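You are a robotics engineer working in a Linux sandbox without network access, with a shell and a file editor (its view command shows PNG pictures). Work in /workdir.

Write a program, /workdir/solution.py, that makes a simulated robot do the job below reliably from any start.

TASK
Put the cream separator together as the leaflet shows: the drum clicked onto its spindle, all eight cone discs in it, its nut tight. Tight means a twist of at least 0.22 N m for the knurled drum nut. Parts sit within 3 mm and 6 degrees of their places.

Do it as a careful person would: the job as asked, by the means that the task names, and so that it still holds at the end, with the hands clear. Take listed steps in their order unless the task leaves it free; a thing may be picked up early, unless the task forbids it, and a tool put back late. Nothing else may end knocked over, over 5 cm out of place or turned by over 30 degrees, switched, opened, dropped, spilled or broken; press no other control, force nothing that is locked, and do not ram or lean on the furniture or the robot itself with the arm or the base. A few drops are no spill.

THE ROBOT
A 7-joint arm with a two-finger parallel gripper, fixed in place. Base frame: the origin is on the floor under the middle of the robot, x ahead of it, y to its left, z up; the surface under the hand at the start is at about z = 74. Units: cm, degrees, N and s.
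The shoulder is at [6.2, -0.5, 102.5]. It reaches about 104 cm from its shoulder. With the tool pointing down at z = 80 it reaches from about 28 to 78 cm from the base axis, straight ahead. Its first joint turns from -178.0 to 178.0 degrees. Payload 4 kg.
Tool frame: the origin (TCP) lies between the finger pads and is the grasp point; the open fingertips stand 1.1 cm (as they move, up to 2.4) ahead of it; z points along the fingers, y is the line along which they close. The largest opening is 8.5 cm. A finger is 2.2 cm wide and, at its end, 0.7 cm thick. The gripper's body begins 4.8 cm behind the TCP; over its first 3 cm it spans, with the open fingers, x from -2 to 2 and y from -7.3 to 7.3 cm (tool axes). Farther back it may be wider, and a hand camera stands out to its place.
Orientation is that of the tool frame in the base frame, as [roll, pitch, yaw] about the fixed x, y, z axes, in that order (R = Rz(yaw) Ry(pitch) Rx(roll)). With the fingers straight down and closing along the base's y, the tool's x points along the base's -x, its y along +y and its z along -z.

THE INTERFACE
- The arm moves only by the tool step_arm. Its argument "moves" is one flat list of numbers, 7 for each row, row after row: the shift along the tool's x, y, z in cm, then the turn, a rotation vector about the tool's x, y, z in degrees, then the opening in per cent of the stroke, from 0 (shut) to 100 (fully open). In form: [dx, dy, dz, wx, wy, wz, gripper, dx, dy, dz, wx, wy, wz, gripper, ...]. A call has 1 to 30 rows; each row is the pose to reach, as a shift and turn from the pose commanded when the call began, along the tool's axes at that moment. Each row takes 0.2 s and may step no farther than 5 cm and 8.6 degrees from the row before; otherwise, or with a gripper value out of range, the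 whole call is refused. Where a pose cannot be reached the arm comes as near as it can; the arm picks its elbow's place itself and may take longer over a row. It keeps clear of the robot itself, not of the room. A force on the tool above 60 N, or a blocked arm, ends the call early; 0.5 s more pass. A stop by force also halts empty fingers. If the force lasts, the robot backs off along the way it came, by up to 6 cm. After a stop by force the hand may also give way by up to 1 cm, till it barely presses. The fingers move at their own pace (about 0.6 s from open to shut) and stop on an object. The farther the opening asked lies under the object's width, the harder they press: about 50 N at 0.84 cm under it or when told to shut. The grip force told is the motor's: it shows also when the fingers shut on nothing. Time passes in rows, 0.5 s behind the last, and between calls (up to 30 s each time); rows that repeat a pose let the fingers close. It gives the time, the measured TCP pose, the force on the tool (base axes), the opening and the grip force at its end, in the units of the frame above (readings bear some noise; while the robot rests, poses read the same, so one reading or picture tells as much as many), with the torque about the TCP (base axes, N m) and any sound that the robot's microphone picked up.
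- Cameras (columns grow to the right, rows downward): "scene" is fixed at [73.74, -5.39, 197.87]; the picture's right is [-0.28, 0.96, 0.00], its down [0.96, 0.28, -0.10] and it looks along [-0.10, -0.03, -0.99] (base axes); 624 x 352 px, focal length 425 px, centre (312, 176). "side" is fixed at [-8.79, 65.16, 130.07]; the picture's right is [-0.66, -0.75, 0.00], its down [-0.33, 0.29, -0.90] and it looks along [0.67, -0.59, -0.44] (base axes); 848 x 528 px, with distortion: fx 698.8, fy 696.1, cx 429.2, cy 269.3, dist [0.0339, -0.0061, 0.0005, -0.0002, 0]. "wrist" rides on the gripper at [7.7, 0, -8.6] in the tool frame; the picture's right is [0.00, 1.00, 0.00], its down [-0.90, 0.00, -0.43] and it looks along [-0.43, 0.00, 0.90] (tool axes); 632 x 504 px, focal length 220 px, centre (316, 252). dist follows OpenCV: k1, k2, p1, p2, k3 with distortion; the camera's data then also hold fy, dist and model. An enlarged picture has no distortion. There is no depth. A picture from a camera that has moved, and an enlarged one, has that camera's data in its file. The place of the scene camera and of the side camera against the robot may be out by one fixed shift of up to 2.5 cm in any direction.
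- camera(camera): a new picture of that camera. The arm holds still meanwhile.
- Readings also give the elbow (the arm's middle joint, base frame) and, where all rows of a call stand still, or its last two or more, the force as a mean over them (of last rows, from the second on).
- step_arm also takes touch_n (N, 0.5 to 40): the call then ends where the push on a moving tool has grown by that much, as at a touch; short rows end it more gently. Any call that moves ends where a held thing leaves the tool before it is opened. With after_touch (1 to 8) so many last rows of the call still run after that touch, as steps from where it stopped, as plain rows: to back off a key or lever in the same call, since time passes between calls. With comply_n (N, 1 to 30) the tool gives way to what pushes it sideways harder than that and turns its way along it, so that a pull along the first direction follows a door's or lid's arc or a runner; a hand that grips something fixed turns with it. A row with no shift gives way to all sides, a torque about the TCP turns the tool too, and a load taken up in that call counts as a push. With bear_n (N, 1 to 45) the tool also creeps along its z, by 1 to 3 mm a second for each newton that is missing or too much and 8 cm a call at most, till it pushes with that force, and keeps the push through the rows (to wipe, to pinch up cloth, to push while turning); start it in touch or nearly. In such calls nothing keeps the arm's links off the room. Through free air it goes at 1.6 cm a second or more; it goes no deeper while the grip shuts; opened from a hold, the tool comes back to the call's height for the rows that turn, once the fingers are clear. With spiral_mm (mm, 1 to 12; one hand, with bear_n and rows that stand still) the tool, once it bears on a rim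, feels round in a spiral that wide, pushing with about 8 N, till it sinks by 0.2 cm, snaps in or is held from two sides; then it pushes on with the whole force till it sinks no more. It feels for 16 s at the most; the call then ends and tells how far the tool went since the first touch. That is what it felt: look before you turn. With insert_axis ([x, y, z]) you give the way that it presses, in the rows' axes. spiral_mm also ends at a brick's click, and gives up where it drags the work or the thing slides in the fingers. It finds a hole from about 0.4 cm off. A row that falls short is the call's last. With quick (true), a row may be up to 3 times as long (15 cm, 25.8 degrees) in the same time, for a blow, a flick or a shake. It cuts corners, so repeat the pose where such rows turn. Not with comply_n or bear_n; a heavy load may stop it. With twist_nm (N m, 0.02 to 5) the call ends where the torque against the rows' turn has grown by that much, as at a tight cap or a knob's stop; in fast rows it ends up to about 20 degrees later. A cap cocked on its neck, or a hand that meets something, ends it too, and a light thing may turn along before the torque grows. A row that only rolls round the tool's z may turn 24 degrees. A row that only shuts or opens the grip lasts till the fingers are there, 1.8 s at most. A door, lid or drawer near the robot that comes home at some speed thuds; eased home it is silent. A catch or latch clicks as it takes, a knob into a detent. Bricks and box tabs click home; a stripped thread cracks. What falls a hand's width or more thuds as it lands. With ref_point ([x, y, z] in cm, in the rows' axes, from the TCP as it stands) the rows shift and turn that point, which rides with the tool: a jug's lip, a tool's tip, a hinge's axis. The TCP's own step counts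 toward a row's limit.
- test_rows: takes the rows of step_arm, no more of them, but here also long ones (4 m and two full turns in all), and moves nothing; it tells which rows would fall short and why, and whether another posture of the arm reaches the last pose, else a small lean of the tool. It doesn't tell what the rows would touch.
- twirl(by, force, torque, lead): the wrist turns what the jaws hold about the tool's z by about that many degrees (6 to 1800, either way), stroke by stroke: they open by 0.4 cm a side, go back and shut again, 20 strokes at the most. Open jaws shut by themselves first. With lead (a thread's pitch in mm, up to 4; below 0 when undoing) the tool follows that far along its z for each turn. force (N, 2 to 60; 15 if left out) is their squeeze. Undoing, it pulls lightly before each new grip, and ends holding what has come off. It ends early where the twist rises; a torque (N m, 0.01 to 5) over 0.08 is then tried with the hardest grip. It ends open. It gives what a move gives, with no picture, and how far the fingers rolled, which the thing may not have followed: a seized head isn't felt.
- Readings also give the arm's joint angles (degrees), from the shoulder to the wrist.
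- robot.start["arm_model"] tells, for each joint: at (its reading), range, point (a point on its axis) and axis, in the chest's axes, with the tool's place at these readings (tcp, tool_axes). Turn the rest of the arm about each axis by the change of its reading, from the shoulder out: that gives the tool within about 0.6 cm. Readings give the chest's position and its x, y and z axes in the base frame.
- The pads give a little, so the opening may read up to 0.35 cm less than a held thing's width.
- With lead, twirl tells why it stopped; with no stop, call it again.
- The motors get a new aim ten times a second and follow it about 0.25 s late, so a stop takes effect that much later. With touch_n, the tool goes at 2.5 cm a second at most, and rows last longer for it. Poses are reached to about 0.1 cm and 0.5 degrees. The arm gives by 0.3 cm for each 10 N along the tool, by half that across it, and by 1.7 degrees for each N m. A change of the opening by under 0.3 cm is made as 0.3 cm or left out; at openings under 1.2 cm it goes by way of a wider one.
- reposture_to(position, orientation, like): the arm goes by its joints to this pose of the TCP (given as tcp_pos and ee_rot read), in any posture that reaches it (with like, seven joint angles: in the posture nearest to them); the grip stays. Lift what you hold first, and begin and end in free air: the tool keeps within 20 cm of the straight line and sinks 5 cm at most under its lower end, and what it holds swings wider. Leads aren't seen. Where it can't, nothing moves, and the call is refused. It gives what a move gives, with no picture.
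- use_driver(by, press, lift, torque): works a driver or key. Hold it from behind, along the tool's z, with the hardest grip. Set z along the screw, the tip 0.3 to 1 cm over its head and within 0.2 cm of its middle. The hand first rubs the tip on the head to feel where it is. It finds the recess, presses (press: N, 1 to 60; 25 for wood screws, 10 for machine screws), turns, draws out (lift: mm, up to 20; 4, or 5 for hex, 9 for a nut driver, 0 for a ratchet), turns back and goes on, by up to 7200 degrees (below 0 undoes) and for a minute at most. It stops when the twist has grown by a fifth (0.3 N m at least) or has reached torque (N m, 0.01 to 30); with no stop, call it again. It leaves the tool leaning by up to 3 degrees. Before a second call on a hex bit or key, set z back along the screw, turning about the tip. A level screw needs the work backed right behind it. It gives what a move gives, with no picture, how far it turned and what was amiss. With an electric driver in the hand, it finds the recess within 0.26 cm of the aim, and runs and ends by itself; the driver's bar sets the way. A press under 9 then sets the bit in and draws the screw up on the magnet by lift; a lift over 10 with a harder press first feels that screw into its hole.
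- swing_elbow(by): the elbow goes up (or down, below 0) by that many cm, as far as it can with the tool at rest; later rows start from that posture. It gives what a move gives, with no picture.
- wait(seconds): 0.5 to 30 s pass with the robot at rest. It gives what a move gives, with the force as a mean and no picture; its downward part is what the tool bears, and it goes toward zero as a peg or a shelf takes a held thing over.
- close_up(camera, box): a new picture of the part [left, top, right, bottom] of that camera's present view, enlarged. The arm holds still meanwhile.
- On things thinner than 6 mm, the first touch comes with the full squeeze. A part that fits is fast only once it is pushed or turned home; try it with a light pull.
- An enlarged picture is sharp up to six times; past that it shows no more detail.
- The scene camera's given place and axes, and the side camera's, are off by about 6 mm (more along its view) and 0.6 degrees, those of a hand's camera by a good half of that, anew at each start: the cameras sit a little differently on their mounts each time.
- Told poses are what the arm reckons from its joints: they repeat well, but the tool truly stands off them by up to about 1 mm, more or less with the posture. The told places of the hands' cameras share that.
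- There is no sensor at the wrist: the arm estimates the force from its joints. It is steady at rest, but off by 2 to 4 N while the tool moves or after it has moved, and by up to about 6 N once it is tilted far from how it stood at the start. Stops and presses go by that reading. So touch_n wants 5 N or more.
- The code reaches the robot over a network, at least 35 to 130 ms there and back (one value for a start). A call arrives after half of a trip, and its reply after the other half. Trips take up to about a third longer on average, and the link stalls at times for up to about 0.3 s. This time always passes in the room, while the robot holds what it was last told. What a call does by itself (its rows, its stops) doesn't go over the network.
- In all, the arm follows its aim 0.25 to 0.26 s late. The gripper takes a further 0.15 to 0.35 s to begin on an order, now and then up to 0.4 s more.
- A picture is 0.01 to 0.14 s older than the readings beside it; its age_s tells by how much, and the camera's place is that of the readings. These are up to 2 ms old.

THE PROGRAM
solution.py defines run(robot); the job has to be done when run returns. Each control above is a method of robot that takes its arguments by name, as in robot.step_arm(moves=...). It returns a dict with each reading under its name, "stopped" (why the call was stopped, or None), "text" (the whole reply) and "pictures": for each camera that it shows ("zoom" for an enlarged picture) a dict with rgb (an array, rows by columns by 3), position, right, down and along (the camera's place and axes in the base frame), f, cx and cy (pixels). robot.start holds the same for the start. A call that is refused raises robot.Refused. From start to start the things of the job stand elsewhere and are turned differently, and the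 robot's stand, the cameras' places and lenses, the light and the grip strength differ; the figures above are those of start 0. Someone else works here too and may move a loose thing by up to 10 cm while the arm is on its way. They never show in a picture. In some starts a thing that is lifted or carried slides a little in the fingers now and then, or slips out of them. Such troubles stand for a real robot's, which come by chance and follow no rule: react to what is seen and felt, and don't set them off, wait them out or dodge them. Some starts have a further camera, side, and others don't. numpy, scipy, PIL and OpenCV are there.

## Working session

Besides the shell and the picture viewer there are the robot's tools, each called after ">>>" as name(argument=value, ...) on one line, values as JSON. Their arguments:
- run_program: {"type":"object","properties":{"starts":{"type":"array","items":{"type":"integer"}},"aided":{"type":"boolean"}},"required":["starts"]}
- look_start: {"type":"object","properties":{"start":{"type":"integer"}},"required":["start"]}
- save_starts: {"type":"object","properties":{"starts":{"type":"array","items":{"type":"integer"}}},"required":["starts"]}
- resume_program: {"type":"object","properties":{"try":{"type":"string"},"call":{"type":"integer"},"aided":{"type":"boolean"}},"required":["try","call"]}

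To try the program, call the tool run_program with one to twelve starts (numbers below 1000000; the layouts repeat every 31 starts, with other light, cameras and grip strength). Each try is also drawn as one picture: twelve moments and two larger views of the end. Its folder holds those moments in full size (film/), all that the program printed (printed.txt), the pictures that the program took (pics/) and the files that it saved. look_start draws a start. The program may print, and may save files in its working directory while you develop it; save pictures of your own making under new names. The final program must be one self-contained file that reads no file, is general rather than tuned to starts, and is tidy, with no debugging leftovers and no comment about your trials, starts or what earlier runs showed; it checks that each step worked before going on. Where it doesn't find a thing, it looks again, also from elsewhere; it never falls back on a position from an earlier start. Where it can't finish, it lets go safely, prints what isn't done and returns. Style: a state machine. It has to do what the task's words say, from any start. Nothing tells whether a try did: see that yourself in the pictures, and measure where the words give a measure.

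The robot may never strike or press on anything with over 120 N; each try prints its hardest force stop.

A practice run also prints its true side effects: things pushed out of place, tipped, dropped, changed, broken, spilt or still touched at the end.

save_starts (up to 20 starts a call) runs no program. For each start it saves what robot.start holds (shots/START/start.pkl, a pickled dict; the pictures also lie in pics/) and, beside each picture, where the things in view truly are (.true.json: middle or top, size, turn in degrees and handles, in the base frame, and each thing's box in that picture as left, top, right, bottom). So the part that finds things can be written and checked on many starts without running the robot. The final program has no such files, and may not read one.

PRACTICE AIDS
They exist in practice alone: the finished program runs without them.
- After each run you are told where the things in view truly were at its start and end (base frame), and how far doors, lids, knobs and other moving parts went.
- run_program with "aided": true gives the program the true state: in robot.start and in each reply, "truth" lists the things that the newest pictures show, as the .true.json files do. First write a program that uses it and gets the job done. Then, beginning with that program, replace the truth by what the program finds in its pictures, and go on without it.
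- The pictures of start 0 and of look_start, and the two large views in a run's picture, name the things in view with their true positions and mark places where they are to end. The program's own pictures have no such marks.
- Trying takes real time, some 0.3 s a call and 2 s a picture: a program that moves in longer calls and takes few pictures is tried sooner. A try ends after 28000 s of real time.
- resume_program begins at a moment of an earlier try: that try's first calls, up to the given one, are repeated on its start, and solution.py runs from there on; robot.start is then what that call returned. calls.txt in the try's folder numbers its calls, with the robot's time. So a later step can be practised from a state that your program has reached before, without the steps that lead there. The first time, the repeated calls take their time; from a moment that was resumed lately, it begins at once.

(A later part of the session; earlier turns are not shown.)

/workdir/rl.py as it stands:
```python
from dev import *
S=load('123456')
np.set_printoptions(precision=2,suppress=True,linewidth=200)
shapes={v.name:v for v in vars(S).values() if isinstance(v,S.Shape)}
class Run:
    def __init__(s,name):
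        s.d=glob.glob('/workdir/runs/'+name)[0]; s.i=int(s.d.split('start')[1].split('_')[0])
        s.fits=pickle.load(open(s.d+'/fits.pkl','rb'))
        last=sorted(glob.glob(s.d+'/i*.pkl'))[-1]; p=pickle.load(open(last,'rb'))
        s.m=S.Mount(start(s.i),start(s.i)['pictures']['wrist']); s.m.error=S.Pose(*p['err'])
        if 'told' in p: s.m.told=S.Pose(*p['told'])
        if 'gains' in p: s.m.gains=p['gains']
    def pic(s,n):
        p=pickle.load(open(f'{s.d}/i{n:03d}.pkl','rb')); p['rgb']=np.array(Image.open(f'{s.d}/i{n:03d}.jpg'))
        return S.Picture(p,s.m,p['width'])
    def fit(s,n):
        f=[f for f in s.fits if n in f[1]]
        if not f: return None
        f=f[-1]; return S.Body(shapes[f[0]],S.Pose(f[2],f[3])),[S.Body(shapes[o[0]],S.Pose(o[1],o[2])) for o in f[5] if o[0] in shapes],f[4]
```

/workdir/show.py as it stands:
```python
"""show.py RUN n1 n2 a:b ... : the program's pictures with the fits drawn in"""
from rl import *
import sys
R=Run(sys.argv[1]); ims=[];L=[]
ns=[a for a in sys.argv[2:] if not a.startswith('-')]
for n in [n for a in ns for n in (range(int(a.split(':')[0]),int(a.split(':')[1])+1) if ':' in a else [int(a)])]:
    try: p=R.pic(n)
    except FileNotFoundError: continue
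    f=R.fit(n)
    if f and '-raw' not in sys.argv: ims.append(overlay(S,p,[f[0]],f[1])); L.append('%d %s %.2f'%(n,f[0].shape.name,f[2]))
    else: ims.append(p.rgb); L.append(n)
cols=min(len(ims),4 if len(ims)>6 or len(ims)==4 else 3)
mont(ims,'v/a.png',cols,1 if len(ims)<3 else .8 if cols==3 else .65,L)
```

View /workdir/v/a.png

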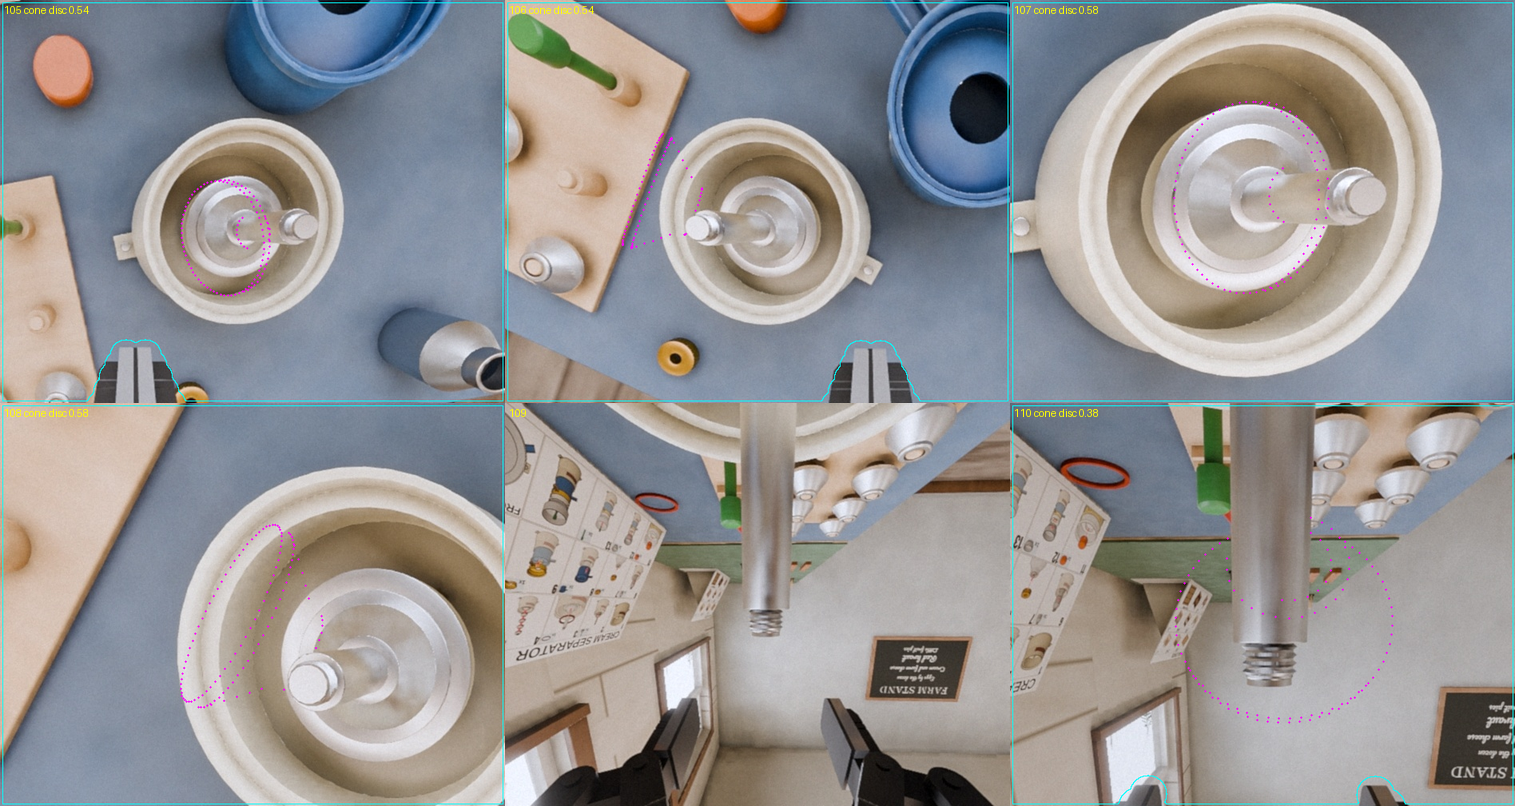

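```bash
cd /workdir && awk '/DROP cone disc at .52/{f=1} f' runs/024_start34/log.txt | grep -v "^  c[0-9]* t[0-9]* \(repos\|step_[0-9]* *p\[4[0-9]\)" | grep -v "i\[[0-9]*, [0-9]*, [0-9]*, [0-9]*" | grep -v "headed\|mount" | sed -n '7,125p' | grep -v "^  c.*w0.00" | cut -c1-170 | head -84; python3 show.py 024_start34 192:197
```

```text
SURVEY cone disc (c604)
  nothing near [ 59.2  -52.97  74.  ]
CHOOSE cone disc (c615)
SEARCH cone disc (c615)
  fit near 11s cone disc i[187, 188] sup 0.51 q0.33 n247 p[52.21 19.86 11.31] rel[-1.28  7.7  11.24] moved[-1.28  7.7   0.29] tilt 119.3
  fit cone disc i[189, 190] sup 0.24 q0.12 n235 p[52.79 21.27 11.39] rel[-0.7   9.11 11.32] moved[0.58 1.41 0.08] tilt 119.7
  nothing near [52.26 18.9  84.77]
  fit cone disc i[189, 190] sup 0.24 q0.12 n235 p[52.79 21.27 11.39] rel[-0.7   9.11 11.32] moved[0.58 1.41 0.08] tilt 119.7
  fit near 10s cone disc i[191, 192] sup 0.60 q0.30 n244 p[57.27 12.51 12.01] rel[ 3.78  0.35 11.94] moved[ 3.78  0.3  12.01] tilt 103.3
  fit cone disc i[193, 194] sup 0.60 q0.29 n246 p[57.65 13.48 11.9 ] rel[ 4.16  1.32 11.83] moved[ 0.38  0.97 -0.11] tilt 103.3
  fit near 4s cone disc i[193, 194] sup 0.60 q0.28 n189 p[55.72 12.99  8.79] rel[2.23 0.84 8.72] moved[-2.42 -0.14 -2.97] tilt 100.6
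  fit cone disc i[193, 194] sup 0.60 q0.29 n246 p[57.65 13.48 11.9 ] rel[ 4.16  1.32 11.83] moved[ 0.38  0.97 -0.11] tilt 103.3
PLAN cone disc (c631)
  plan final=False cone disc side 180 lean 84 r0 h0.2 tilt 103>35 | [55.97 -7.51 75.56] side 270 drop 0.0 rise 4.0 cost 2.4 9.8 cpu 3.2
APPROACH cone disc (c631)
  c632 t1414 step_11  p[58.2  13.87 19.29] e[-0.01  0.02 -0.01] 0.4 F[0 0 0] w6.67/0 q[ 10  54 -22  49  20 100   7] mean force: [-0.11, 0.87, 0.25]
  near milk spout i195 0.70
  near drum nut i195 0.79
  near cone disc i195 0.15
  c634 t1415 step_1 {'touch_n': 12} p[58.2  13.87 19.28] e[-0.01  0.02 -0.02] 0.2 F[0 1 0] w6.67/0 q[ 10  54 -22  49  20  99   7] 
  fit cone disc i[196] sup 0.60 q0.35 n136 p[55.93 13.8  11.79] rel[ 2.44  1.64 11.72] moved[-1.72  0.32 -0.11] tilt 103.1
  c636 t1418 step_2 {'touch_n': 12} p[56.55 14.02 15.7 ] e[ 0.03 -0.09  0.01] 0.4 F[1 1 0] w6.67/0 q[  9  53 -22  58  19  92  -5] 
  fit cone disc i[196, 197] sup 0.63 q0.35 n271 p[55.95 13.81 11.82] rel[ 2.46  1.65 11.75] moved[0.01 0.01 0.04] tilt 103.1
  fit cone disc i[197] sup 0.66 q0.34 n135 p[55.94 13.81 11.83] rel[ 2.45  1.65 11.76] moved[-0.  0.  0.] tilt 103.1
GRASP cone disc (c637)
  c638 t1419 step_1  p[56.57 14.18 15.38] e[ 0.04  0.05 -0.05] 0.3 F[1 0 0] w6.67/0 q[  9  53 -22  58  19  91  -5] 
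  c639 t1421 step_6 {'touch_n': 9} p[56.55 14.13 13.19] e[ 0.02  0.   -0.04] 0.3 F[0 1 2] w6.67/0 q[  9  54 -21  59  19  89  -5] 
  c640 t1422 step_1  p[56.56 14.14 13.24] e[0.03 0.01 0.01] 0.3 F[0 2 2] w6.67/0 q[  9  54 -21  59  19  89  -5] 
  c641 t1423 step_2  p[56.56 14.14 13.24] e[0.02 0.01 0.01] 0.2 F[0 2 2] w4.56/0 q[  9  54 -21  59  19  89  -5] mean force: [-0.05, 1.51, 2.13]
PRINT grasp: the cone disc is not in the fingers
RECOVER cone disc (c641)
  c642 t1424 step_2  p[56.56 14.14 13.24] e[0.01 0.01 0.01] 0.1 F[0 1 2] w6.67/0 q[  9  54 -21  59  19  89  -5] mean force: [-0.05, 1.5, 2.15]
  c643 t1432 step_12 {'touch_n': 15} p[56.54 14.16 29.99] e[-0.02  0.02 -0.01] 0.0 F[-1  2  0] w6.67/0 q[ 12  49 -20  37  17 114   0] 
SURVEY cone disc (c643)
  c644 t1432 step_1 {'touch_n': 15} p[56.55 14.15 29.98] e[ 0.01 -0.01 -0.02] 0.0 F[0 2 0] w6.67/0 q[ 12  49 -20  37  17 114   0] 
CHOOSE cone disc (c657)
SEARCH cone disc (c657)
  fit near 10s cone disc i[204, 205] sup 0.52 q0.34 n245 p[55.69 19.92 11.56] rel[ 2.2   7.77 11.5 ] moved[2.2  7.77 0.55] tilt 119.1
  fit cone disc i[206, 207] sup 0.29 q0.13 n226 p[55.53 19.78 11.6 ] rel[ 2.04  7.62 11.54] moved[-0.17 -0.15  0.04] tilt 119.9
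  nothing near [55.74 18.96 85.03]
  fit cone disc i[206, 207] sup 0.29 q0.13 n226 p[55.53 19.78 11.6 ] rel[ 2.04  7.62 11.54] moved[-0.17 -0.15  0.04] tilt 119.9
  fit near 10s cone disc i[208, 209] sup 0.58 q0.31 n217 p[56.87 12.9  11.43] rel[ 3.38  0.74 11.37] moved[ 3.38  0.69 11.43] tilt 108.2
  fit cone disc i[210, 211] sup 0.52 q0.26 n243 p[57.37 14.26 11.49] rel[ 3.88  2.1  11.43] moved[0.5  1.36 0.06] tilt 108.4
  fit near 3s cone disc i[210, 211] sup 0.55 q0.26 n194 p[55.96 12.54  8.67] rel[2.47 0.38 8.6 ] moved[-1.64 -1.11 -2.42] tilt 99.9
  fit cone disc i[210, 211] sup 0.52 q0.26 n243 p[57.37 14.26 11.49] rel[ 3.88  2.1  11.43] moved[0.5  1.36 0.06] tilt 108.4
  fit near 10s cone disc i[212, 213] sup 0.55 q0.21 n73 p[66.47  4.12  2.7 ] rel[12.98 -8.04  2.63] moved[ 1.78 -8.09  2.7 ] tilt 95.5
  fit cone disc i[214, 215] sup 0.54 q0.18 n63 p[66.95  4.    2.74] rel[13.46 -8.16  2.68] moved[ 0.48 -0.12  0.05] tilt 95.7
  fit near 4s cone disc i[214, 215] sup 0.57 q0.16 n101 p[68.73  2.29  4.24] rel[15.24 -9.86  4.17] moved[ 2.28 -2.92  1.65] tilt 122.2
  fit cone disc i[214, 215] sup 0.54 q0.18 n63 p[66.95  4.    2.74] rel[13.46 -8.16  2.68] moved[ 0.48 -0.12  0.05] tilt 95.7
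  nothing near [59.09 21.91 74.  ]
  nothing near [47.89 21.91 74.  ]
  nothing near [42.29 12.21 74.  ]
  fit near 9s cone disc i[222, 223] sup 0.51 q0.22 n169 p[49.33  9.5  11.52] rel[-4.16 -2.66 11.45] moved[ 1.44  6.98 11.52] tilt 88.6
  fit cone disc i[224, 225] sup 0.55 q0.21 n210 p[48.19 10.23 11.2 ] rel[-5.3  -1.92 11.14] moved[-1.14  0.74 -0.31] tilt 88.5
  fit near 3s cone disc i[224, 225] sup 0.53 q0.26 n236 p[49.05 12.36 11.33] rel[-4.44  0.2  11.27] moved[ 0.81  2.95 -0.21] tilt 82.2
  fit cone disc i[224, 225] sup 0.49 q0.24 n242 p[49.06 12.34 11.36] rel[-4.43  0.18 11.3 ] moved[ 0.02 -0.02  0.03] tilt 82.7
  fit near 12s cone disc i[226, 227] sup 0.55 q0.21 n124 p[64.57 -3.62  4.62] rel[ 11.08 -15.77   4.55] moved[ 5.48 -6.13  4.62] tilt 92.5
  fit cone disc i[228, 229] sup 0.44 q0.21 n98 p[63.89 -4.98  4.85] rel[ 10.4  -17.14   4.79] moved[-0.69 -1.37  0.24] tilt 92.7
  fit near 4s cone disc i[228, 229] sup 0.60 q0.23 n91 p[64.6  -3.71  3.68] rel[ 11.11 -15.87   3.62] moved[ 0.67  0.79 -0.89] tilt 99.0
  fit cone disc i[228, 229] sup 0.44 q0.21 n98 p[63.89 -4.98  4.85] rel[ 10.4  -17.14   4.79] moved[-0.69 -1.37  0.24] tilt 92.7
PRINT search: the cone disc was not found
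RECOVER cone disc (c709)
  c710 t1678 step_2  p[53.15 -3.51 18.24] e[ 0.02  0.03 -0.03] 0.1 F[ 3 -2 -1] w6.65/0 q[-14  16 -12 126  26   8 -26] mean force: [2.7, -1.59, -0.82]
  c711 t1684 step_8 {'touch_n': 15} p[53.13 -3.53 30.03] e[-0.02 -0.02  0.03] 0.1 F[ 2  0 -2] w6.65/0 q[-32   5 -29 112   6  31  -5] 
SURVEY cone disc (c711)
  fit near 4s cone disc i[230, 231, 232] sup 0.53 q0.33 n340 p[ 58.71 -53.88   2.95] rel[  5.22 -66.04   2.88] moved[-4.43 -1.1   2.95] tilt 135.7
CHOOSE cone disc (c722)
  fit cone disc i[235, 236] sup 0.30 q0.15 n225 p[ 59.11 -54.66   2.92] rel[  5.62 -66.82   2.85] moved[ 0.4  -0.78 -0.03] tilt 135.9
  fit near 2s cone disc i[235, 236] sup 0.53 q0.33 n231 p[ 61.6  -56.16   2.77] rel[  8.1  -68.32   2.7 ] moved[ 2.83 -3.05  0.61] tilt 105.2
  fit cone disc i[235, 236] sup 0.56 q0.34 n223 p[ 62.02 -56.21   2.56] rel[  8.53 -68.36   2.5 ] moved[ 0.43 -0.05 -0.2 ] tilt 105.1
PLAN cone disc (c727)
  plan final=True cone disc side 0 lean -40 r0 h0.2 tilt 105>0 | [53.49 12.16 85.02] side 270 drop 0.6000000000000001 rise 9.5 cost 11.5 7.0 cpu 0.2
APPROACH cone disc (c727)
  c728 t1750 step_28  p[ 62.02 -54.69  18.04] e[0.01 0.01 0.04] 0.2 F[0 3 3] w6.65/0 q[ -16   61   21   67   66   44 -114] mean force: [0.57, 2.86, 2.34]
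  near cone disc i237 0.68
  c730 t1754 step_3 {'touch_n': 12} p[ 62.03 -54.71   9.18] e[ 0.02 -0.01  0.04] 0.2 F[0 3 2] w6.65/0 q[ -15   70   24   66   68   41 -124] 
  fit cone disc i[238] sup 0.66 q0.22 n91 p[ 62.43 -55.98   2.53] rel[  8.94 -68.14   2.46] moved[ 0.41  0.23 -0.03] tilt 105.5
  c732 t1756 step_2 {'touch_n': 12} p[ 62.44 -54.46   5.61] e[0.01 0.01 0.01] 0.2 F[1 2 3] w6.65/0 q[ -14   74   24   64   68   41 -126] 
  fit cone disc i[238, 239] sup 0.48 q0.22 n193 p[ 62.39 -55.54   2.68] rel[  8.9  -67.7    2.61] moved[-0.04  0.44  0.15] tilt 105.8
PRINT approach: the cone disc is not where it should be
RECOVER cone disc (c733)
  c734 t1757 step_2  p[ 62.45 -54.46   5.58] e[ 0.02  0.01 -0.02] 0.2 F[0 2 2] w6.65/0 q[ -14   74   24   64   68   41 -126] mean force: [0.25, 1.98, 2.21]
  c735 t1767 step_17 {'touch_n': 15} p[ 62.47 -54.5   30.05] e[ 0.02 -0.04  0.05] 0.1 F[-1  2  1] w6.65/0 q[-18  52  16  61  61  51 -98] 
SURVEY cone disc (c735)
```

View /workdir/v/a.png

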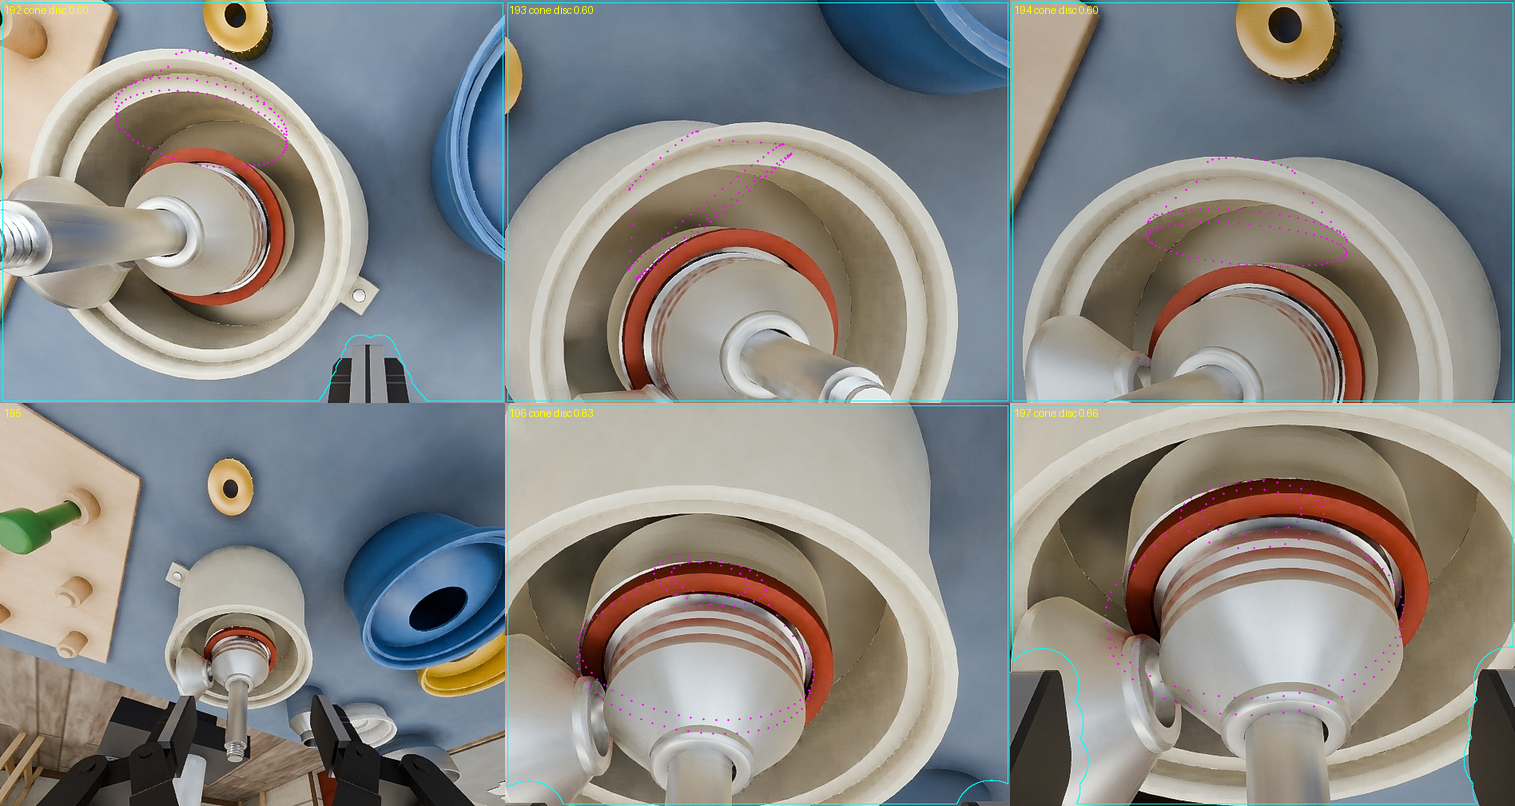

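```bash
cd /workdir; wc -l src/*; cat src/p1_shapes.py
```

```text
    47 src/dev0.py
    28 src/dev1.py
   418 src/p1_shapes.py
   380 src/p2_vision.py
   333 src/p3_survey.py
   173 src/p4_arm.py
   237 src/p5_plan.py
   490 src/p6_job.py
   156 src/z_debug.py
  2262 total
"""Assembles the cream separator as its leaflet shows.

Every part is a body of revolution. The hand camera finds the parts by their round edges, measures
how each one sits in the fingers and checks where it ends up. Units: cm, degrees, N.
"""
import itertools
from contextlib import suppress
from dataclasses import dataclass, field, replace
from enum import Enum, auto
from functools import cached_property, lru_cache

import cv2
import numpy as np
from numpy.lib.stride_tricks import sliding_window_view
from scipy import ndimage
from scipy.spatial.transform import Rotation

TABLE = 74.0
FULL_OPENING = 8.52
UP = np.array([0.0, 0.0, 1.0])
DOWN = np.diag([-1.0, 1.0, -1.0])


class Setback(Exception):
    """A step did not work; it may be tried again."""


# ---------------------------------------------------------------- geometry

def about_z(angle):
    c, s = np.cos(np.radians(angle)), np.sin(np.radians(angle))
    return np.array([[c, -s, 0], [s, c, 0], [0, 0, 1.0]])


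def about_y(angle):
    c, s = np.cos(np.radians(angle)), np.sin(np.radians(angle))
    return np.array([[c, 0, s], [0, 1.0, 0], [-s, 0, c]])


def turn(vector):
    return Rotation.from_rotvec(vector, degrees=True).as_matrix()


def turn_vector(matrix):
    return Rotation.from_matrix(matrix).as_rotvec(degrees=True)


def unit(vector):
    return vector / np.maximum(np.linalg.norm(vector, axis=-1, keepdims=True), 1e-9)


def wrap(angle):
    return (angle + 180.0) % 360.0 - 180.0


def bearing(vector):
    return np.degrees(np.arctan2(vector[1], vector[0]))


def angle_between(a, b):
    return np.degrees(np.arccos(np.clip(a @ b, -1, 1)))


def swing(a, b):
    """The shortest turn that takes direction a to direction b."""
    return turn(unit(np.cross(a, b)) * angle_between(a, b))


def circle(radius, height, angles):
    angles = np.radians(angles)
    return np.stack([radius * np.cos(angles), radius * np.sin(angles), np.full(len(angles), height)], 1)


@dataclass(frozen=True, eq=False)
class Pose:
    R: np.ndarray
    p: np.ndarray

    def __mul__(self, other):
        return Pose(self.R @ other.R, self.R @ other.p + self.p)

    @property
    def axis(self):
        return self.R[:, 2]

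    @property
    def tilt(self):
        return angle_between(self.axis, UP)

    def inverse(self):
        return Pose(self.R.T, -self.R.T @ self.p)

    def to_world(self, points):
        return np.asarray(points) @ self.R.T + self.p

    def to_local(self, points):
        return (np.asarray(points) - self.p) @ self.R

    def shifted(self, shift):
        return Pose(self.R, self.p + shift)

    def raised(self, height):
        return self.shifted(height * UP)

    def spun(self, angle):
        return Pose(self.R @ about_z(angle), self.p)

    def about(self, point):
        """The same turn, made about a point."""
        return self.shifted(point - self.R @ point)

    def gap(self, other):
        """Distance and angle to another pose."""
        return np.linalg.norm(other.p - self.p), np.linalg.norm(turn_vector(self.R.T @ other.R))

    def toward(self, other, share):
        return Pose(self.R @ turn(share * turn_vector(self.R.T @ other.R)), self.p + share * (other.p - self.p))


def upright(x, y, z, yaw=0.0):
    return Pose(about_z(yaw), np.array([x, y, z], float))


# ---------------------------------------------------------------- the parts

@dataclass(eq=False)
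class Block:
    """A box that stands on the level of its pose."""
    pose: Pose
    size: tuple

    def corners(self):
        return self.pose.to_world(np.array(list(itertools.product((-0.5, 0.5), (-0.5, 0.5), (0, 1)))) * self.size)

    @property
    def top(self):
        return self.corners()[:, 2].max()

    def long_edges(self):
        """Points on the two upper edges that run along its x."""
        return self.pose.to_world(np.array(list(itertools.product(np.arange(-0.48, 0.5, 0.25 / self.size[0]), (-0.5, 0.5), [1]))) * self.size)

    def distance(self, points):
        beyond = np.abs(self.pose.to_local(points) - self.size[2] / 2 * UP) - np.array(self.size) / 2
        return np.linalg.norm(np.maximum(beyond, 0), axis=-1) + np.minimum(beyond.max(-1), 0)


@dataclass(frozen=True)
class Grip:
    """Where the pads take a part: across it, or by its wall at a radius."""
    height: float           # of the place of contact over the part's foot
    width: float
    bite: float             # how far the fingertips reach past that place
    squeeze: float = 1.0    # how far under the width the jaws are driven
    radius: float = 0.0
    gap: float = 0.6        # between the part and each open finger
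    corner: float = 0.0     # how far that place lies off the middle of a leaning pad, toward its lower corner
    leans: tuple = (0, 8, 16, 24, 32, 40)
    cost: float = 0.0       # more for a grip that is only a makeshift

    @property
    def open(self):
        return min(self.width + 2 * self.gap, FULL_OPENING)


@dataclass(eq=False)
class Nose:
    """What tells a part's heading: points that show a colour, and points beside them that do not."""
    colour: str
    on: np.ndarray
    beside: np.ndarray


@dataclass(eq=False)
class Shape:
    """A body of revolution, in (radius, height) pairs from the middle of its foot."""
    name: str
    outline: list                                  # its section
    marks: list = field(default_factory=list)      # the round edges that show best from above
    rims: list = field(default_factory=list)       # further round edges
    flanks: list = field(default_factory=list)     # straight sides, whose silhouettes show
    colour: str = 'steel'
    patch: tuple = (0.0, 0.0)                      # a circle that shows the colour
    grips: list = field(default_factory=list)
    blocks: list = field(default_factory=list)     # what sticks out of it
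    nose: Nose = None

    CELL = 0.04
    BORDER = 3.0

    def __post_init__(self):
        section = np.array(self.outline, float)
        self.radius, self.height = section.max(0)
        cells = np.zeros((int((self.height + 2 * self.BORDER) / self.CELL),
                          int((self.radius + self.BORDER) / self.CELL)), np.uint8)
        cv2.fillPoly(cells, [np.round((section + [0, self.BORDER]) / self.CELL).astype(np.int32)], 1)
        self.field = self.CELL * (ndimage.distance_transform_edt(cells == 0) - ndimage.distance_transform_edt(cells))
        self.skin = np.concatenate([circle(r, z, np.arange(0, 360, 30 if r > 2 else 90)) for r, z in self.hull()]
                                   + [block.corners() for block in self.blocks])
        rows, cols = np.nonzero(cells)
        self.weight_height = np.average(rows, weights=cols) * self.CELL - self.BORDER
        self.foot = max(r for r, z in self.outline if z == 0)
        self.toppling = np.degrees(np.arctan2(self.foot, self.weight_height))
        self.reversible = np.allclose(sorted(self.outline), sorted((r, self.height - z) for r, z in self.outline))
        self.lying = self.tilt_on_its_side()

    @staticmethod
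    def hull_sides(points):
        corners = cv2.convexHull(np.float32(points))[:, 0]
        return zip(corners, np.roll(corners, -1, 0))

    def hull(self):
        """Points round the section, 2 cm apart at most."""
        return [a + (b - a) * share for a, b in self.hull_sides(self.outline)
                for share in np.arange(0, 1, 1 / np.ceil(np.linalg.norm(b - a) / 2))]

    def tilt_on_its_side(self):
        """The tilt at which it lies most firmly on its side, or None."""
        margin, tilt = max(
            (min((weight - a) @ unit(b - a), (weight - b) @ unit(a - b)), 90 - np.degrees(np.arctan((b - a)[0] / (b - a)[1])))
            for a, b in self.hull_sides(self.outline + [(0, 0), (0, self.height)])
            for weight in [np.array([0, self.weight_height])] if a[1] != b[1] and min(a[0], b[0]) > 0)
        return tilt if margin > 0.3 else None

    def rests(self):
        """The poses in which it can rest on a level at z = 0: upright, on its side and upside down."""
        tilts = [0] + [self.lying] * (self.lying is not None) + [180] * (not self.reversible)
        turns = [about_y(tilt) @ about_z(180) for tilt in tilts]
        return [Pose(R, -(self.skin @ R[2]).min() * UP) for R in turns]

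    def attitudes(self, step):
        """Turns that point its axis in all directions, about so many degrees apart."""
        tilts = np.linspace(0, 180, 2 * int(90 / step) + 1)
        return [about_z(yaw) @ about_y(tilt) for tilt in tilts[tilts < (91 if self.reversible else 181)]
                for yaw in np.linspace(0, 360, int(360 * np.sin(np.radians(tilt)) / step) + 1, endpoint=False)]

    @cached_property
    def traced(self):
        """The same shape, with all its corners and sides as edges."""
        sides = [sorted(side, key=lambda end: end[1]) for side in zip(self.outline, self.outline[1:])]
        return replace(self, marks=[corner for corner in self.outline if corner[0]], rims=[],
                       flanks=[(a, b) for a, b in sides if b[1] - a[1] > 0.5])

    def surface(self, spacing):
        """Points all over it, about so far apart."""
        section = [a + (b - a) * share for a, b in zip(np.array(self.outline), np.roll(self.outline, -1, 0))
                   for share in np.arange(0, 1, 1 / np.ceil(np.linalg.norm(b - a) / spacing))]
        return np.concatenate([circle(r, z, np.linspace(0, 360, int(6.3 * r / spacing) + 4)) for r, z in section])

    def distance(self, points):
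        """Signed distance of points, given in the part's frame, from its surface."""
        rows = (points[..., 2] + self.BORDER) / self.CELL
        cols = np.hypot(points[..., 0], points[..., 1]) / self.CELL
        near_rows = np.clip(rows, 0, self.field.shape[0] - 1)
        near_cols = np.minimum(cols, self.field.shape[1] - 1)
        beyond = self.CELL * np.hypot(rows - near_rows, cols - near_cols)
        distance = self.field[np.rint(near_rows).astype(int), np.rint(near_cols).astype(int)] + 0.9 * beyond
        return np.min([distance] + [block.distance(points) for block in self.blocks], axis=0)


def leans(least, most):
    return tuple(range(least, most + 1, 8))


def seat_lip(top):
    """The stepped rim of a stacking part, from its outer wall over to its inner wall."""
    return [(6.05, top - 0.9), (6.72, top - 0.9), (6.72, top), (6.42, top), (6.26, top - 0.28),
            (6.26, top - 0.8), (5.7, top - 0.8)]


def channel(colour, floor):
    """A spout's channel, as an obstacle and as a sign of its heading."""
    def strips(*sides):
        return np.array([(x, y, floor + 0.6) for x in np.arange(7.5, 10.3, 0.4) for y in sides])
    return dict(blocks=[Block(upright(8.3, 0, floor), (4.6, 2.0, 1.2))],
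                nose=Nose(colour, strips(-0.9, -0.6, -0.2, 0.2, 0.6, 0.9), strips(-2, -1.6, -1.3, 1.3, 1.6, 2)))


def cone_disc(top):
    return [(0.86, top), (1.24, top), (1.38, top - 0.14), (1.38, 1.72), (2.72, 0.35), (2.72, 0), (2.3, 0), (0.86, 1.5)]


HOUSING = Shape(
    'housing',
    [(0, 0), (7.55, 0), (7.55, 1), (6.8, 6), (6.8, 10.32), (6.42, 10.32), (6.26, 10.05), (6.26, 9.5), (5.6, 9.5),
     (5.6, 6), (1.1, 6), (1.1, 6.28), (0.5, 6.28), (0.5, 7.72), (0.36, 7.86), (0, 7.86)],
    marks=[(6.8, 10.32), (5.6, 9.5), (1.1, 6.28)], rims=[(0.36, 7.86)], colour='ivory', patch=(5.9, 9.5),
    blocks=[Block(upright(0, 0, 0, 90), (18.8, 2.3, 0.6))],
    nose=Nose('red', *(np.concatenate([circle(6.85, z, angles) for z in (6.9, 7.3, 7.7, 8.1)])
                       for angles in (np.arange(-37, 38, 2), np.r_[-57:-38:2, 39:58:2]))))
DRUM = Shape(
    'drum base',
    [(0, 1.9), (0.5, 1.9), (0.5, 0.08), (1.38, 0.08), (1.38, 1.8), (3.18, 1.8), (3.18, 0), (3.55, 0), (3.55, 2.4),
     (2.8, 2.4), (2.8, 2.8), (2.3, 2.8), (1.16, 4.5), (0.78, 4.5), (0.78, 11.7), (0.58, 11.7), (0.58, 12.48),
     (0.48, 12.6), (0, 12.6)],
    marks=[(3.54, 2.39), (2.81, 2.79), (2.29, 2.77), (1.16, 4.5)],
    rims=[(3.53, 0.06), (3.18, 0.05), (1.38, 0.08), (0.78, 11.7), (0.48, 12.6)],
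    flanks=[((3.54, 0), (3.54, 2.4)), ((2.29, 2.77), (1.16, 4.5)), ((0.78, 4.5), (0.78, 11.7))], patch=(3.2, 2.4),
    grips=[Grip(8.5, 1.56, 1.5, leans=leans(0, 16)), Grip(7.2, 1.56, 1.0, leans=leans(26, 106)),
           Grip(6.2, 1.56, 0.8, gap=0.5, leans=leans(50, 106), cost=1)])
RING = Shape(
    'rubber ring', [(2.98, 0), (3.55, 0), (3.55, 0.5), (2.98, 0.5)],
    marks=[(3.55, 0.5), (2.98, 0.5)], rims=[(3.55, 0), (2.98, 0)], colour='red', patch=(3.27, 0.5),
    grips=[Grip(0.25, 0.75, 0.4, radius=3.24, gap=0.35, corner=0.5, leans=(36, 40, 44)),
           Grip(0.32, 0.7, 0.2, radius=3.26, gap=0.35, leans=leans(0, 24), cost=2)])
DISC = Shape(
    'cone disc', cone_disc(2.2),
    marks=[(0.86, 2.2), (1.23, 2.18), (2.7, 0.35)], rims=[(2.7, 0)], flanks=[((2.7, 0.35), (1.38, 1.72))],
    patch=(1.9, 1.2),
    grips=[Grip(0.17, 5.44, 0.55, squeeze=0.9), Grip(1.9, 2.76, 0.2, squeeze=0.7, leans=leans(0, 16), cost=2),
           Grip(0.17, 5.44, 0.5, squeeze=0.9, leans=leans(52, 180), cost=1)])
NECKED = Shape(
    'necked disc', cone_disc(3.7),
    marks=[(0.86, 3.7), (1.26, 3.68), (2.72, 0.33)], rims=[(2.72, 0)],
    flanks=[((2.72, 0.35), (1.38, 1.72)), ((1.38, 1.72), (1.38, 3.56))], colour='red', patch=(2.1, 1.0),
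    grips=[Grip(2.8, 2.76, 0.8, squeeze=0.5), Grip(3.0, 2.76, 0.4, squeeze=0.5, leans=leans(48, 112), cost=1),
           Grip(0.17, 5.44, 0.5, squeeze=0.9, leans=leans(52, 180), cost=2)])
HOOD = Shape(
    'drum hood', [(3.1, 0), (3.4, 0), (3.4, 5.3), (1.8, 7.48), (1.8, 8.8), (1.48, 8.8), (1.48, 7.2), (3.1, 5.1)],
    marks=[(1.8, 8.8), (1.48, 8.8), (3.4, 5.3)], rims=[(1.8, 7.48), (3.4, 0)],
    flanks=[((3.4, 0), (3.4, 5.3)), ((3.4, 5.3), (1.8, 7.48))], patch=(1.64, 8.8),
    grips=[Grip(8.2, 3.6, 0.55), Grip(4.0, 6.8, 0.9, leans=leans(36, 180), cost=1)])
NUT = Shape(
    'drum nut', [(0.64, 0), (1.9, 0), (1.9, 1.28), (0.64, 1.28)],
    marks=[(1.9, 1.28), (0.64, 1.28)], rims=[(1.9, 0), (0.64, 0)], colour='brass', patch=(1.3, 1.28),
    grips=[Grip(0.75, 3.8, 0.5), Grip(0.64, 3.8, 0.4, leans=leans(26, 90), cost=1)])
MILK = Shape(
    'milk spout', [(5.7, 0), (6.05, 0)] + seat_lip(8.4) + [(5.7, 5.5), (2.28, 7.4), (2.28, 7.1), (5.7, 5.2)],
    marks=[(6.72, 8.4), (5.7, 7.6), (2.28, 7.4)], rims=[(6.05, 0), (5.7, 0)], flanks=[((6.05, 0), (6.05, 7.5))],
    colour='blue', patch=(3.6, 6.7), **channel('blue', 5.3),
    grips=[Grip(7.6, 1.02, 0.9, radius=6.21, leans=leans(0, 64)),
           Grip(1.0, 0.55, 1.2, radius=5.85, leans=leans(116, 180), cost=2)])
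CREAM = Shape(
    'cream spout', [(2.28, 0), (6.05, 0)] + seat_lip(3.6) + [(5.7, 0.3), (2.28, 0.3)],
    marks=[(6.72, 3.6), (5.7, 2.8), (2.28, 0.28)], rims=[(6.05, 0)], colour='yellow', patch=(3.6, 0.3),
    grips=[Grip(2.8, 1.02, 1.3, radius=6.21, leans=leans(0, 56))], **channel('yellow', 0.9))
CHAMBER = Shape(
    'float chamber',
    [(0, 0), (6.05, 0)] + seat_lip(3.8) + [(5.7, 0.3), (2.94, 0.3), (2.94, 1), (2.66, 1), (2.66, 0.3), (0, 0.3)],
    marks=[(6.72, 3.8), (6.08, 3.02), (2.94, 1)], rims=[(2.66, 1), (6.05, 0)], colour='white', patch=(4.0, 0.3),
    grips=[Grip(3.0, 1.02, 1.3, radius=6.21, leans=leans(0, 56))])
FLOAT = Shape(
    'float', [(0, 0), (2.2, 0), (2.4, 0.2), (2.4, 2), (2.2, 2.2), (0, 2.2)],
    marks=[(2.4, 2.0)], rims=[(2.2, 2.2), (2.4, 0.2)], flanks=[((2.4, 0.2), (2.4, 2))],
    colour='orange', patch=(1.2, 2.2),
    grips=[Grip(1.5, 4.8, 0.5, squeeze=0.4), Grip(1.3, 4.8, 0.4, squeeze=0.4, leans=leans(26, 90), cost=1)])
TANK = Shape(
    'milk tank',
    [(0, 0), (6.05, 0), (6.05, 1), (8.22, 4), (8.22, 8.5), (7.92, 8.5), (7.92, 4.09), (5.82, 1.17), (5.8, 0.3),
     (1.03, 0.3), (1.03, 1.95), (0.79, 2.04), (0.6, 1.7), (0.6, 0.3), (0, 0.3)],
    marks=[(8.22, 8.48), (7.92, 8.47), (1.03, 1.92)], rims=[(7.92, 4.09), (5.82, 1.17), (0.79, 2.04)],
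    colour='white', patch=(3.0, 0.3), grips=[Grip(7.2, 0.5, 1.8, radius=8.05, gap=0.8, leans=leans(0, 64))])
PLUG = Shape(
    'plug', [(0, 0), (0.4, 0), (0.52, 0.2), (0.52, 7), (1.1, 7), (1.1, 9.02), (0.9, 9.2), (0, 9.2)],
    marks=[(1.1, 9.02)], rims=[(0.9, 9.2), (1.1, 7)], flanks=[((1.1, 7), (1.1, 9.02)), ((0.52, 2.4), (0.52, 7))],
    colour='green', patch=(0.45, 9.2),
    grips=[Grip(8.1, 2.2, 1.1), Grip(8.0, 2.2, 0.25, gap=0.45, leans=leans(28, 116), cost=2),
           *(Grip(height, 1.04, 0.3, gap=0.35, leans=leans(68, 116), cost=3) for height in (5.6, 4.2, 2.8))])

# The heights over the table at which the parts stand on the board.
BOARD_TOP = 0.8
BOARD_MARGIN = 3.85     # round the middles of the outer racks
ON_BOARD = {RING: 1.8, DISC: 2.0, NECKED: 2.0, PLUG: BOARD_TOP}
PEG = Shape('peg', [(0, 0), (1.23, 0), (1.23, 3.65), (0.78, 3.65), (0.78, 4.3), (0, 4.3)])
PLUG_HOLDER = Shape('plug holder', [(0, 0), (1.2, 0), (1.2, 3), (0, 3)])
RAIL, RAIL_OFFSET = (7.7, 0.5, 1.8), 1.75
TABLE_WIDTH = 130.0
IVORY = np.array([1.04, 1.0, 0.96])     # the housing's colour, without its brightness
LEAFLET_WIDTH, LEAFLET_LENGTH, LEAFLET_LEAN = 42.4, 30.6, 30.0


@dataclass(eq=False)
class Body:
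    """A part in a place. A spout's channel and the housing's label lie along its x."""
    shape: Shape
    pose: Pose

    @property
    def middle(self):
        return self.pose.to_world([0, 0, self.shape.height / 2])

    @property
    def top(self):
        return self.pose.to_world(self.shape.skin)[:, 2].max()

    def distance(self, points):
        return self.shape.distance(self.pose.to_local(points))


# ---------------------------------------------------------------- the hand

def fingertip(opening):
    """How far the fingertips stand ahead of the TCP."""
    return np.sqrt(5.75 ** 2 - (3.7 - (FULL_OPENING - opening) / 2) ** 2) - 3.3


@lru_cache(maxsize=64)
def hand_balls(opening):
    """The fingers and the rest of the hand, as two arrays of balls (x, y, z, radius) in the tool frame."""
    tip, half = fingertip(opening), opening / 2
    crank = np.radians(40.06 - 6.9) - np.arcsin((half - 0.56) / 5.75)
    crank_end = np.array([3.06 + 3.17 * np.cos(crank), -8.35 + 3.17 * np.sin(crank)])
    knuckle, heel = np.array([half + 2.3, tip - 5.0]), np.array([half + 0.76, tip - 4.45])
    fingers, rest = [], []
    for side in (-1, 1):
        for x, back in itertools.product((-0.75, 0, 0.75), (0.35, 1.0, 1.7, 2.4, 3.1)):
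            fingers.append((x, side * (half + 0.35), tip - back, 0.35))
            fingers.append((x, side * (half + 0.3 + 0.2 * back), tip - back, 0.35))
        for a, b, wide, radius in ((crank_end, knuckle, 0.6, 0.75), (knuckle, heel, 0.6, 0.75),
                                   (heel, np.array([1.32, -7.75]), 1.35, 0.55)):
            for x, (y, z) in itertools.product((-wide, wide), np.linspace(a, b, 5)):
                rest.append((x, side * y, z, radius))
    rest += [(0, y, -6.4, 1.6) for y in (-1.5, 0, 1.5)]
    rest += [(*point, 1.3) for point in circle(2.6, -9.1, np.arange(0, 360, 45))]
    rest += [(0, 0, z, 4.2) for z in np.arange(-12.5, -29, -3)] + [(0, y, -31, 4.6) for y in (-2, 2)]
    rest += [(-4.4, y, z, 1.4) for y in (-0.7, 0.7) for z in (-9.5, -11, -12.5)]
    rest += [(8.5, 0, -9.9, 2.1), (5.6, 0, -11.6, 0.9)] + [(6.4, y, -16, 2.0) for y in (-3, 0, 3)]
    return np.array(fingers), np.array(rest)
```

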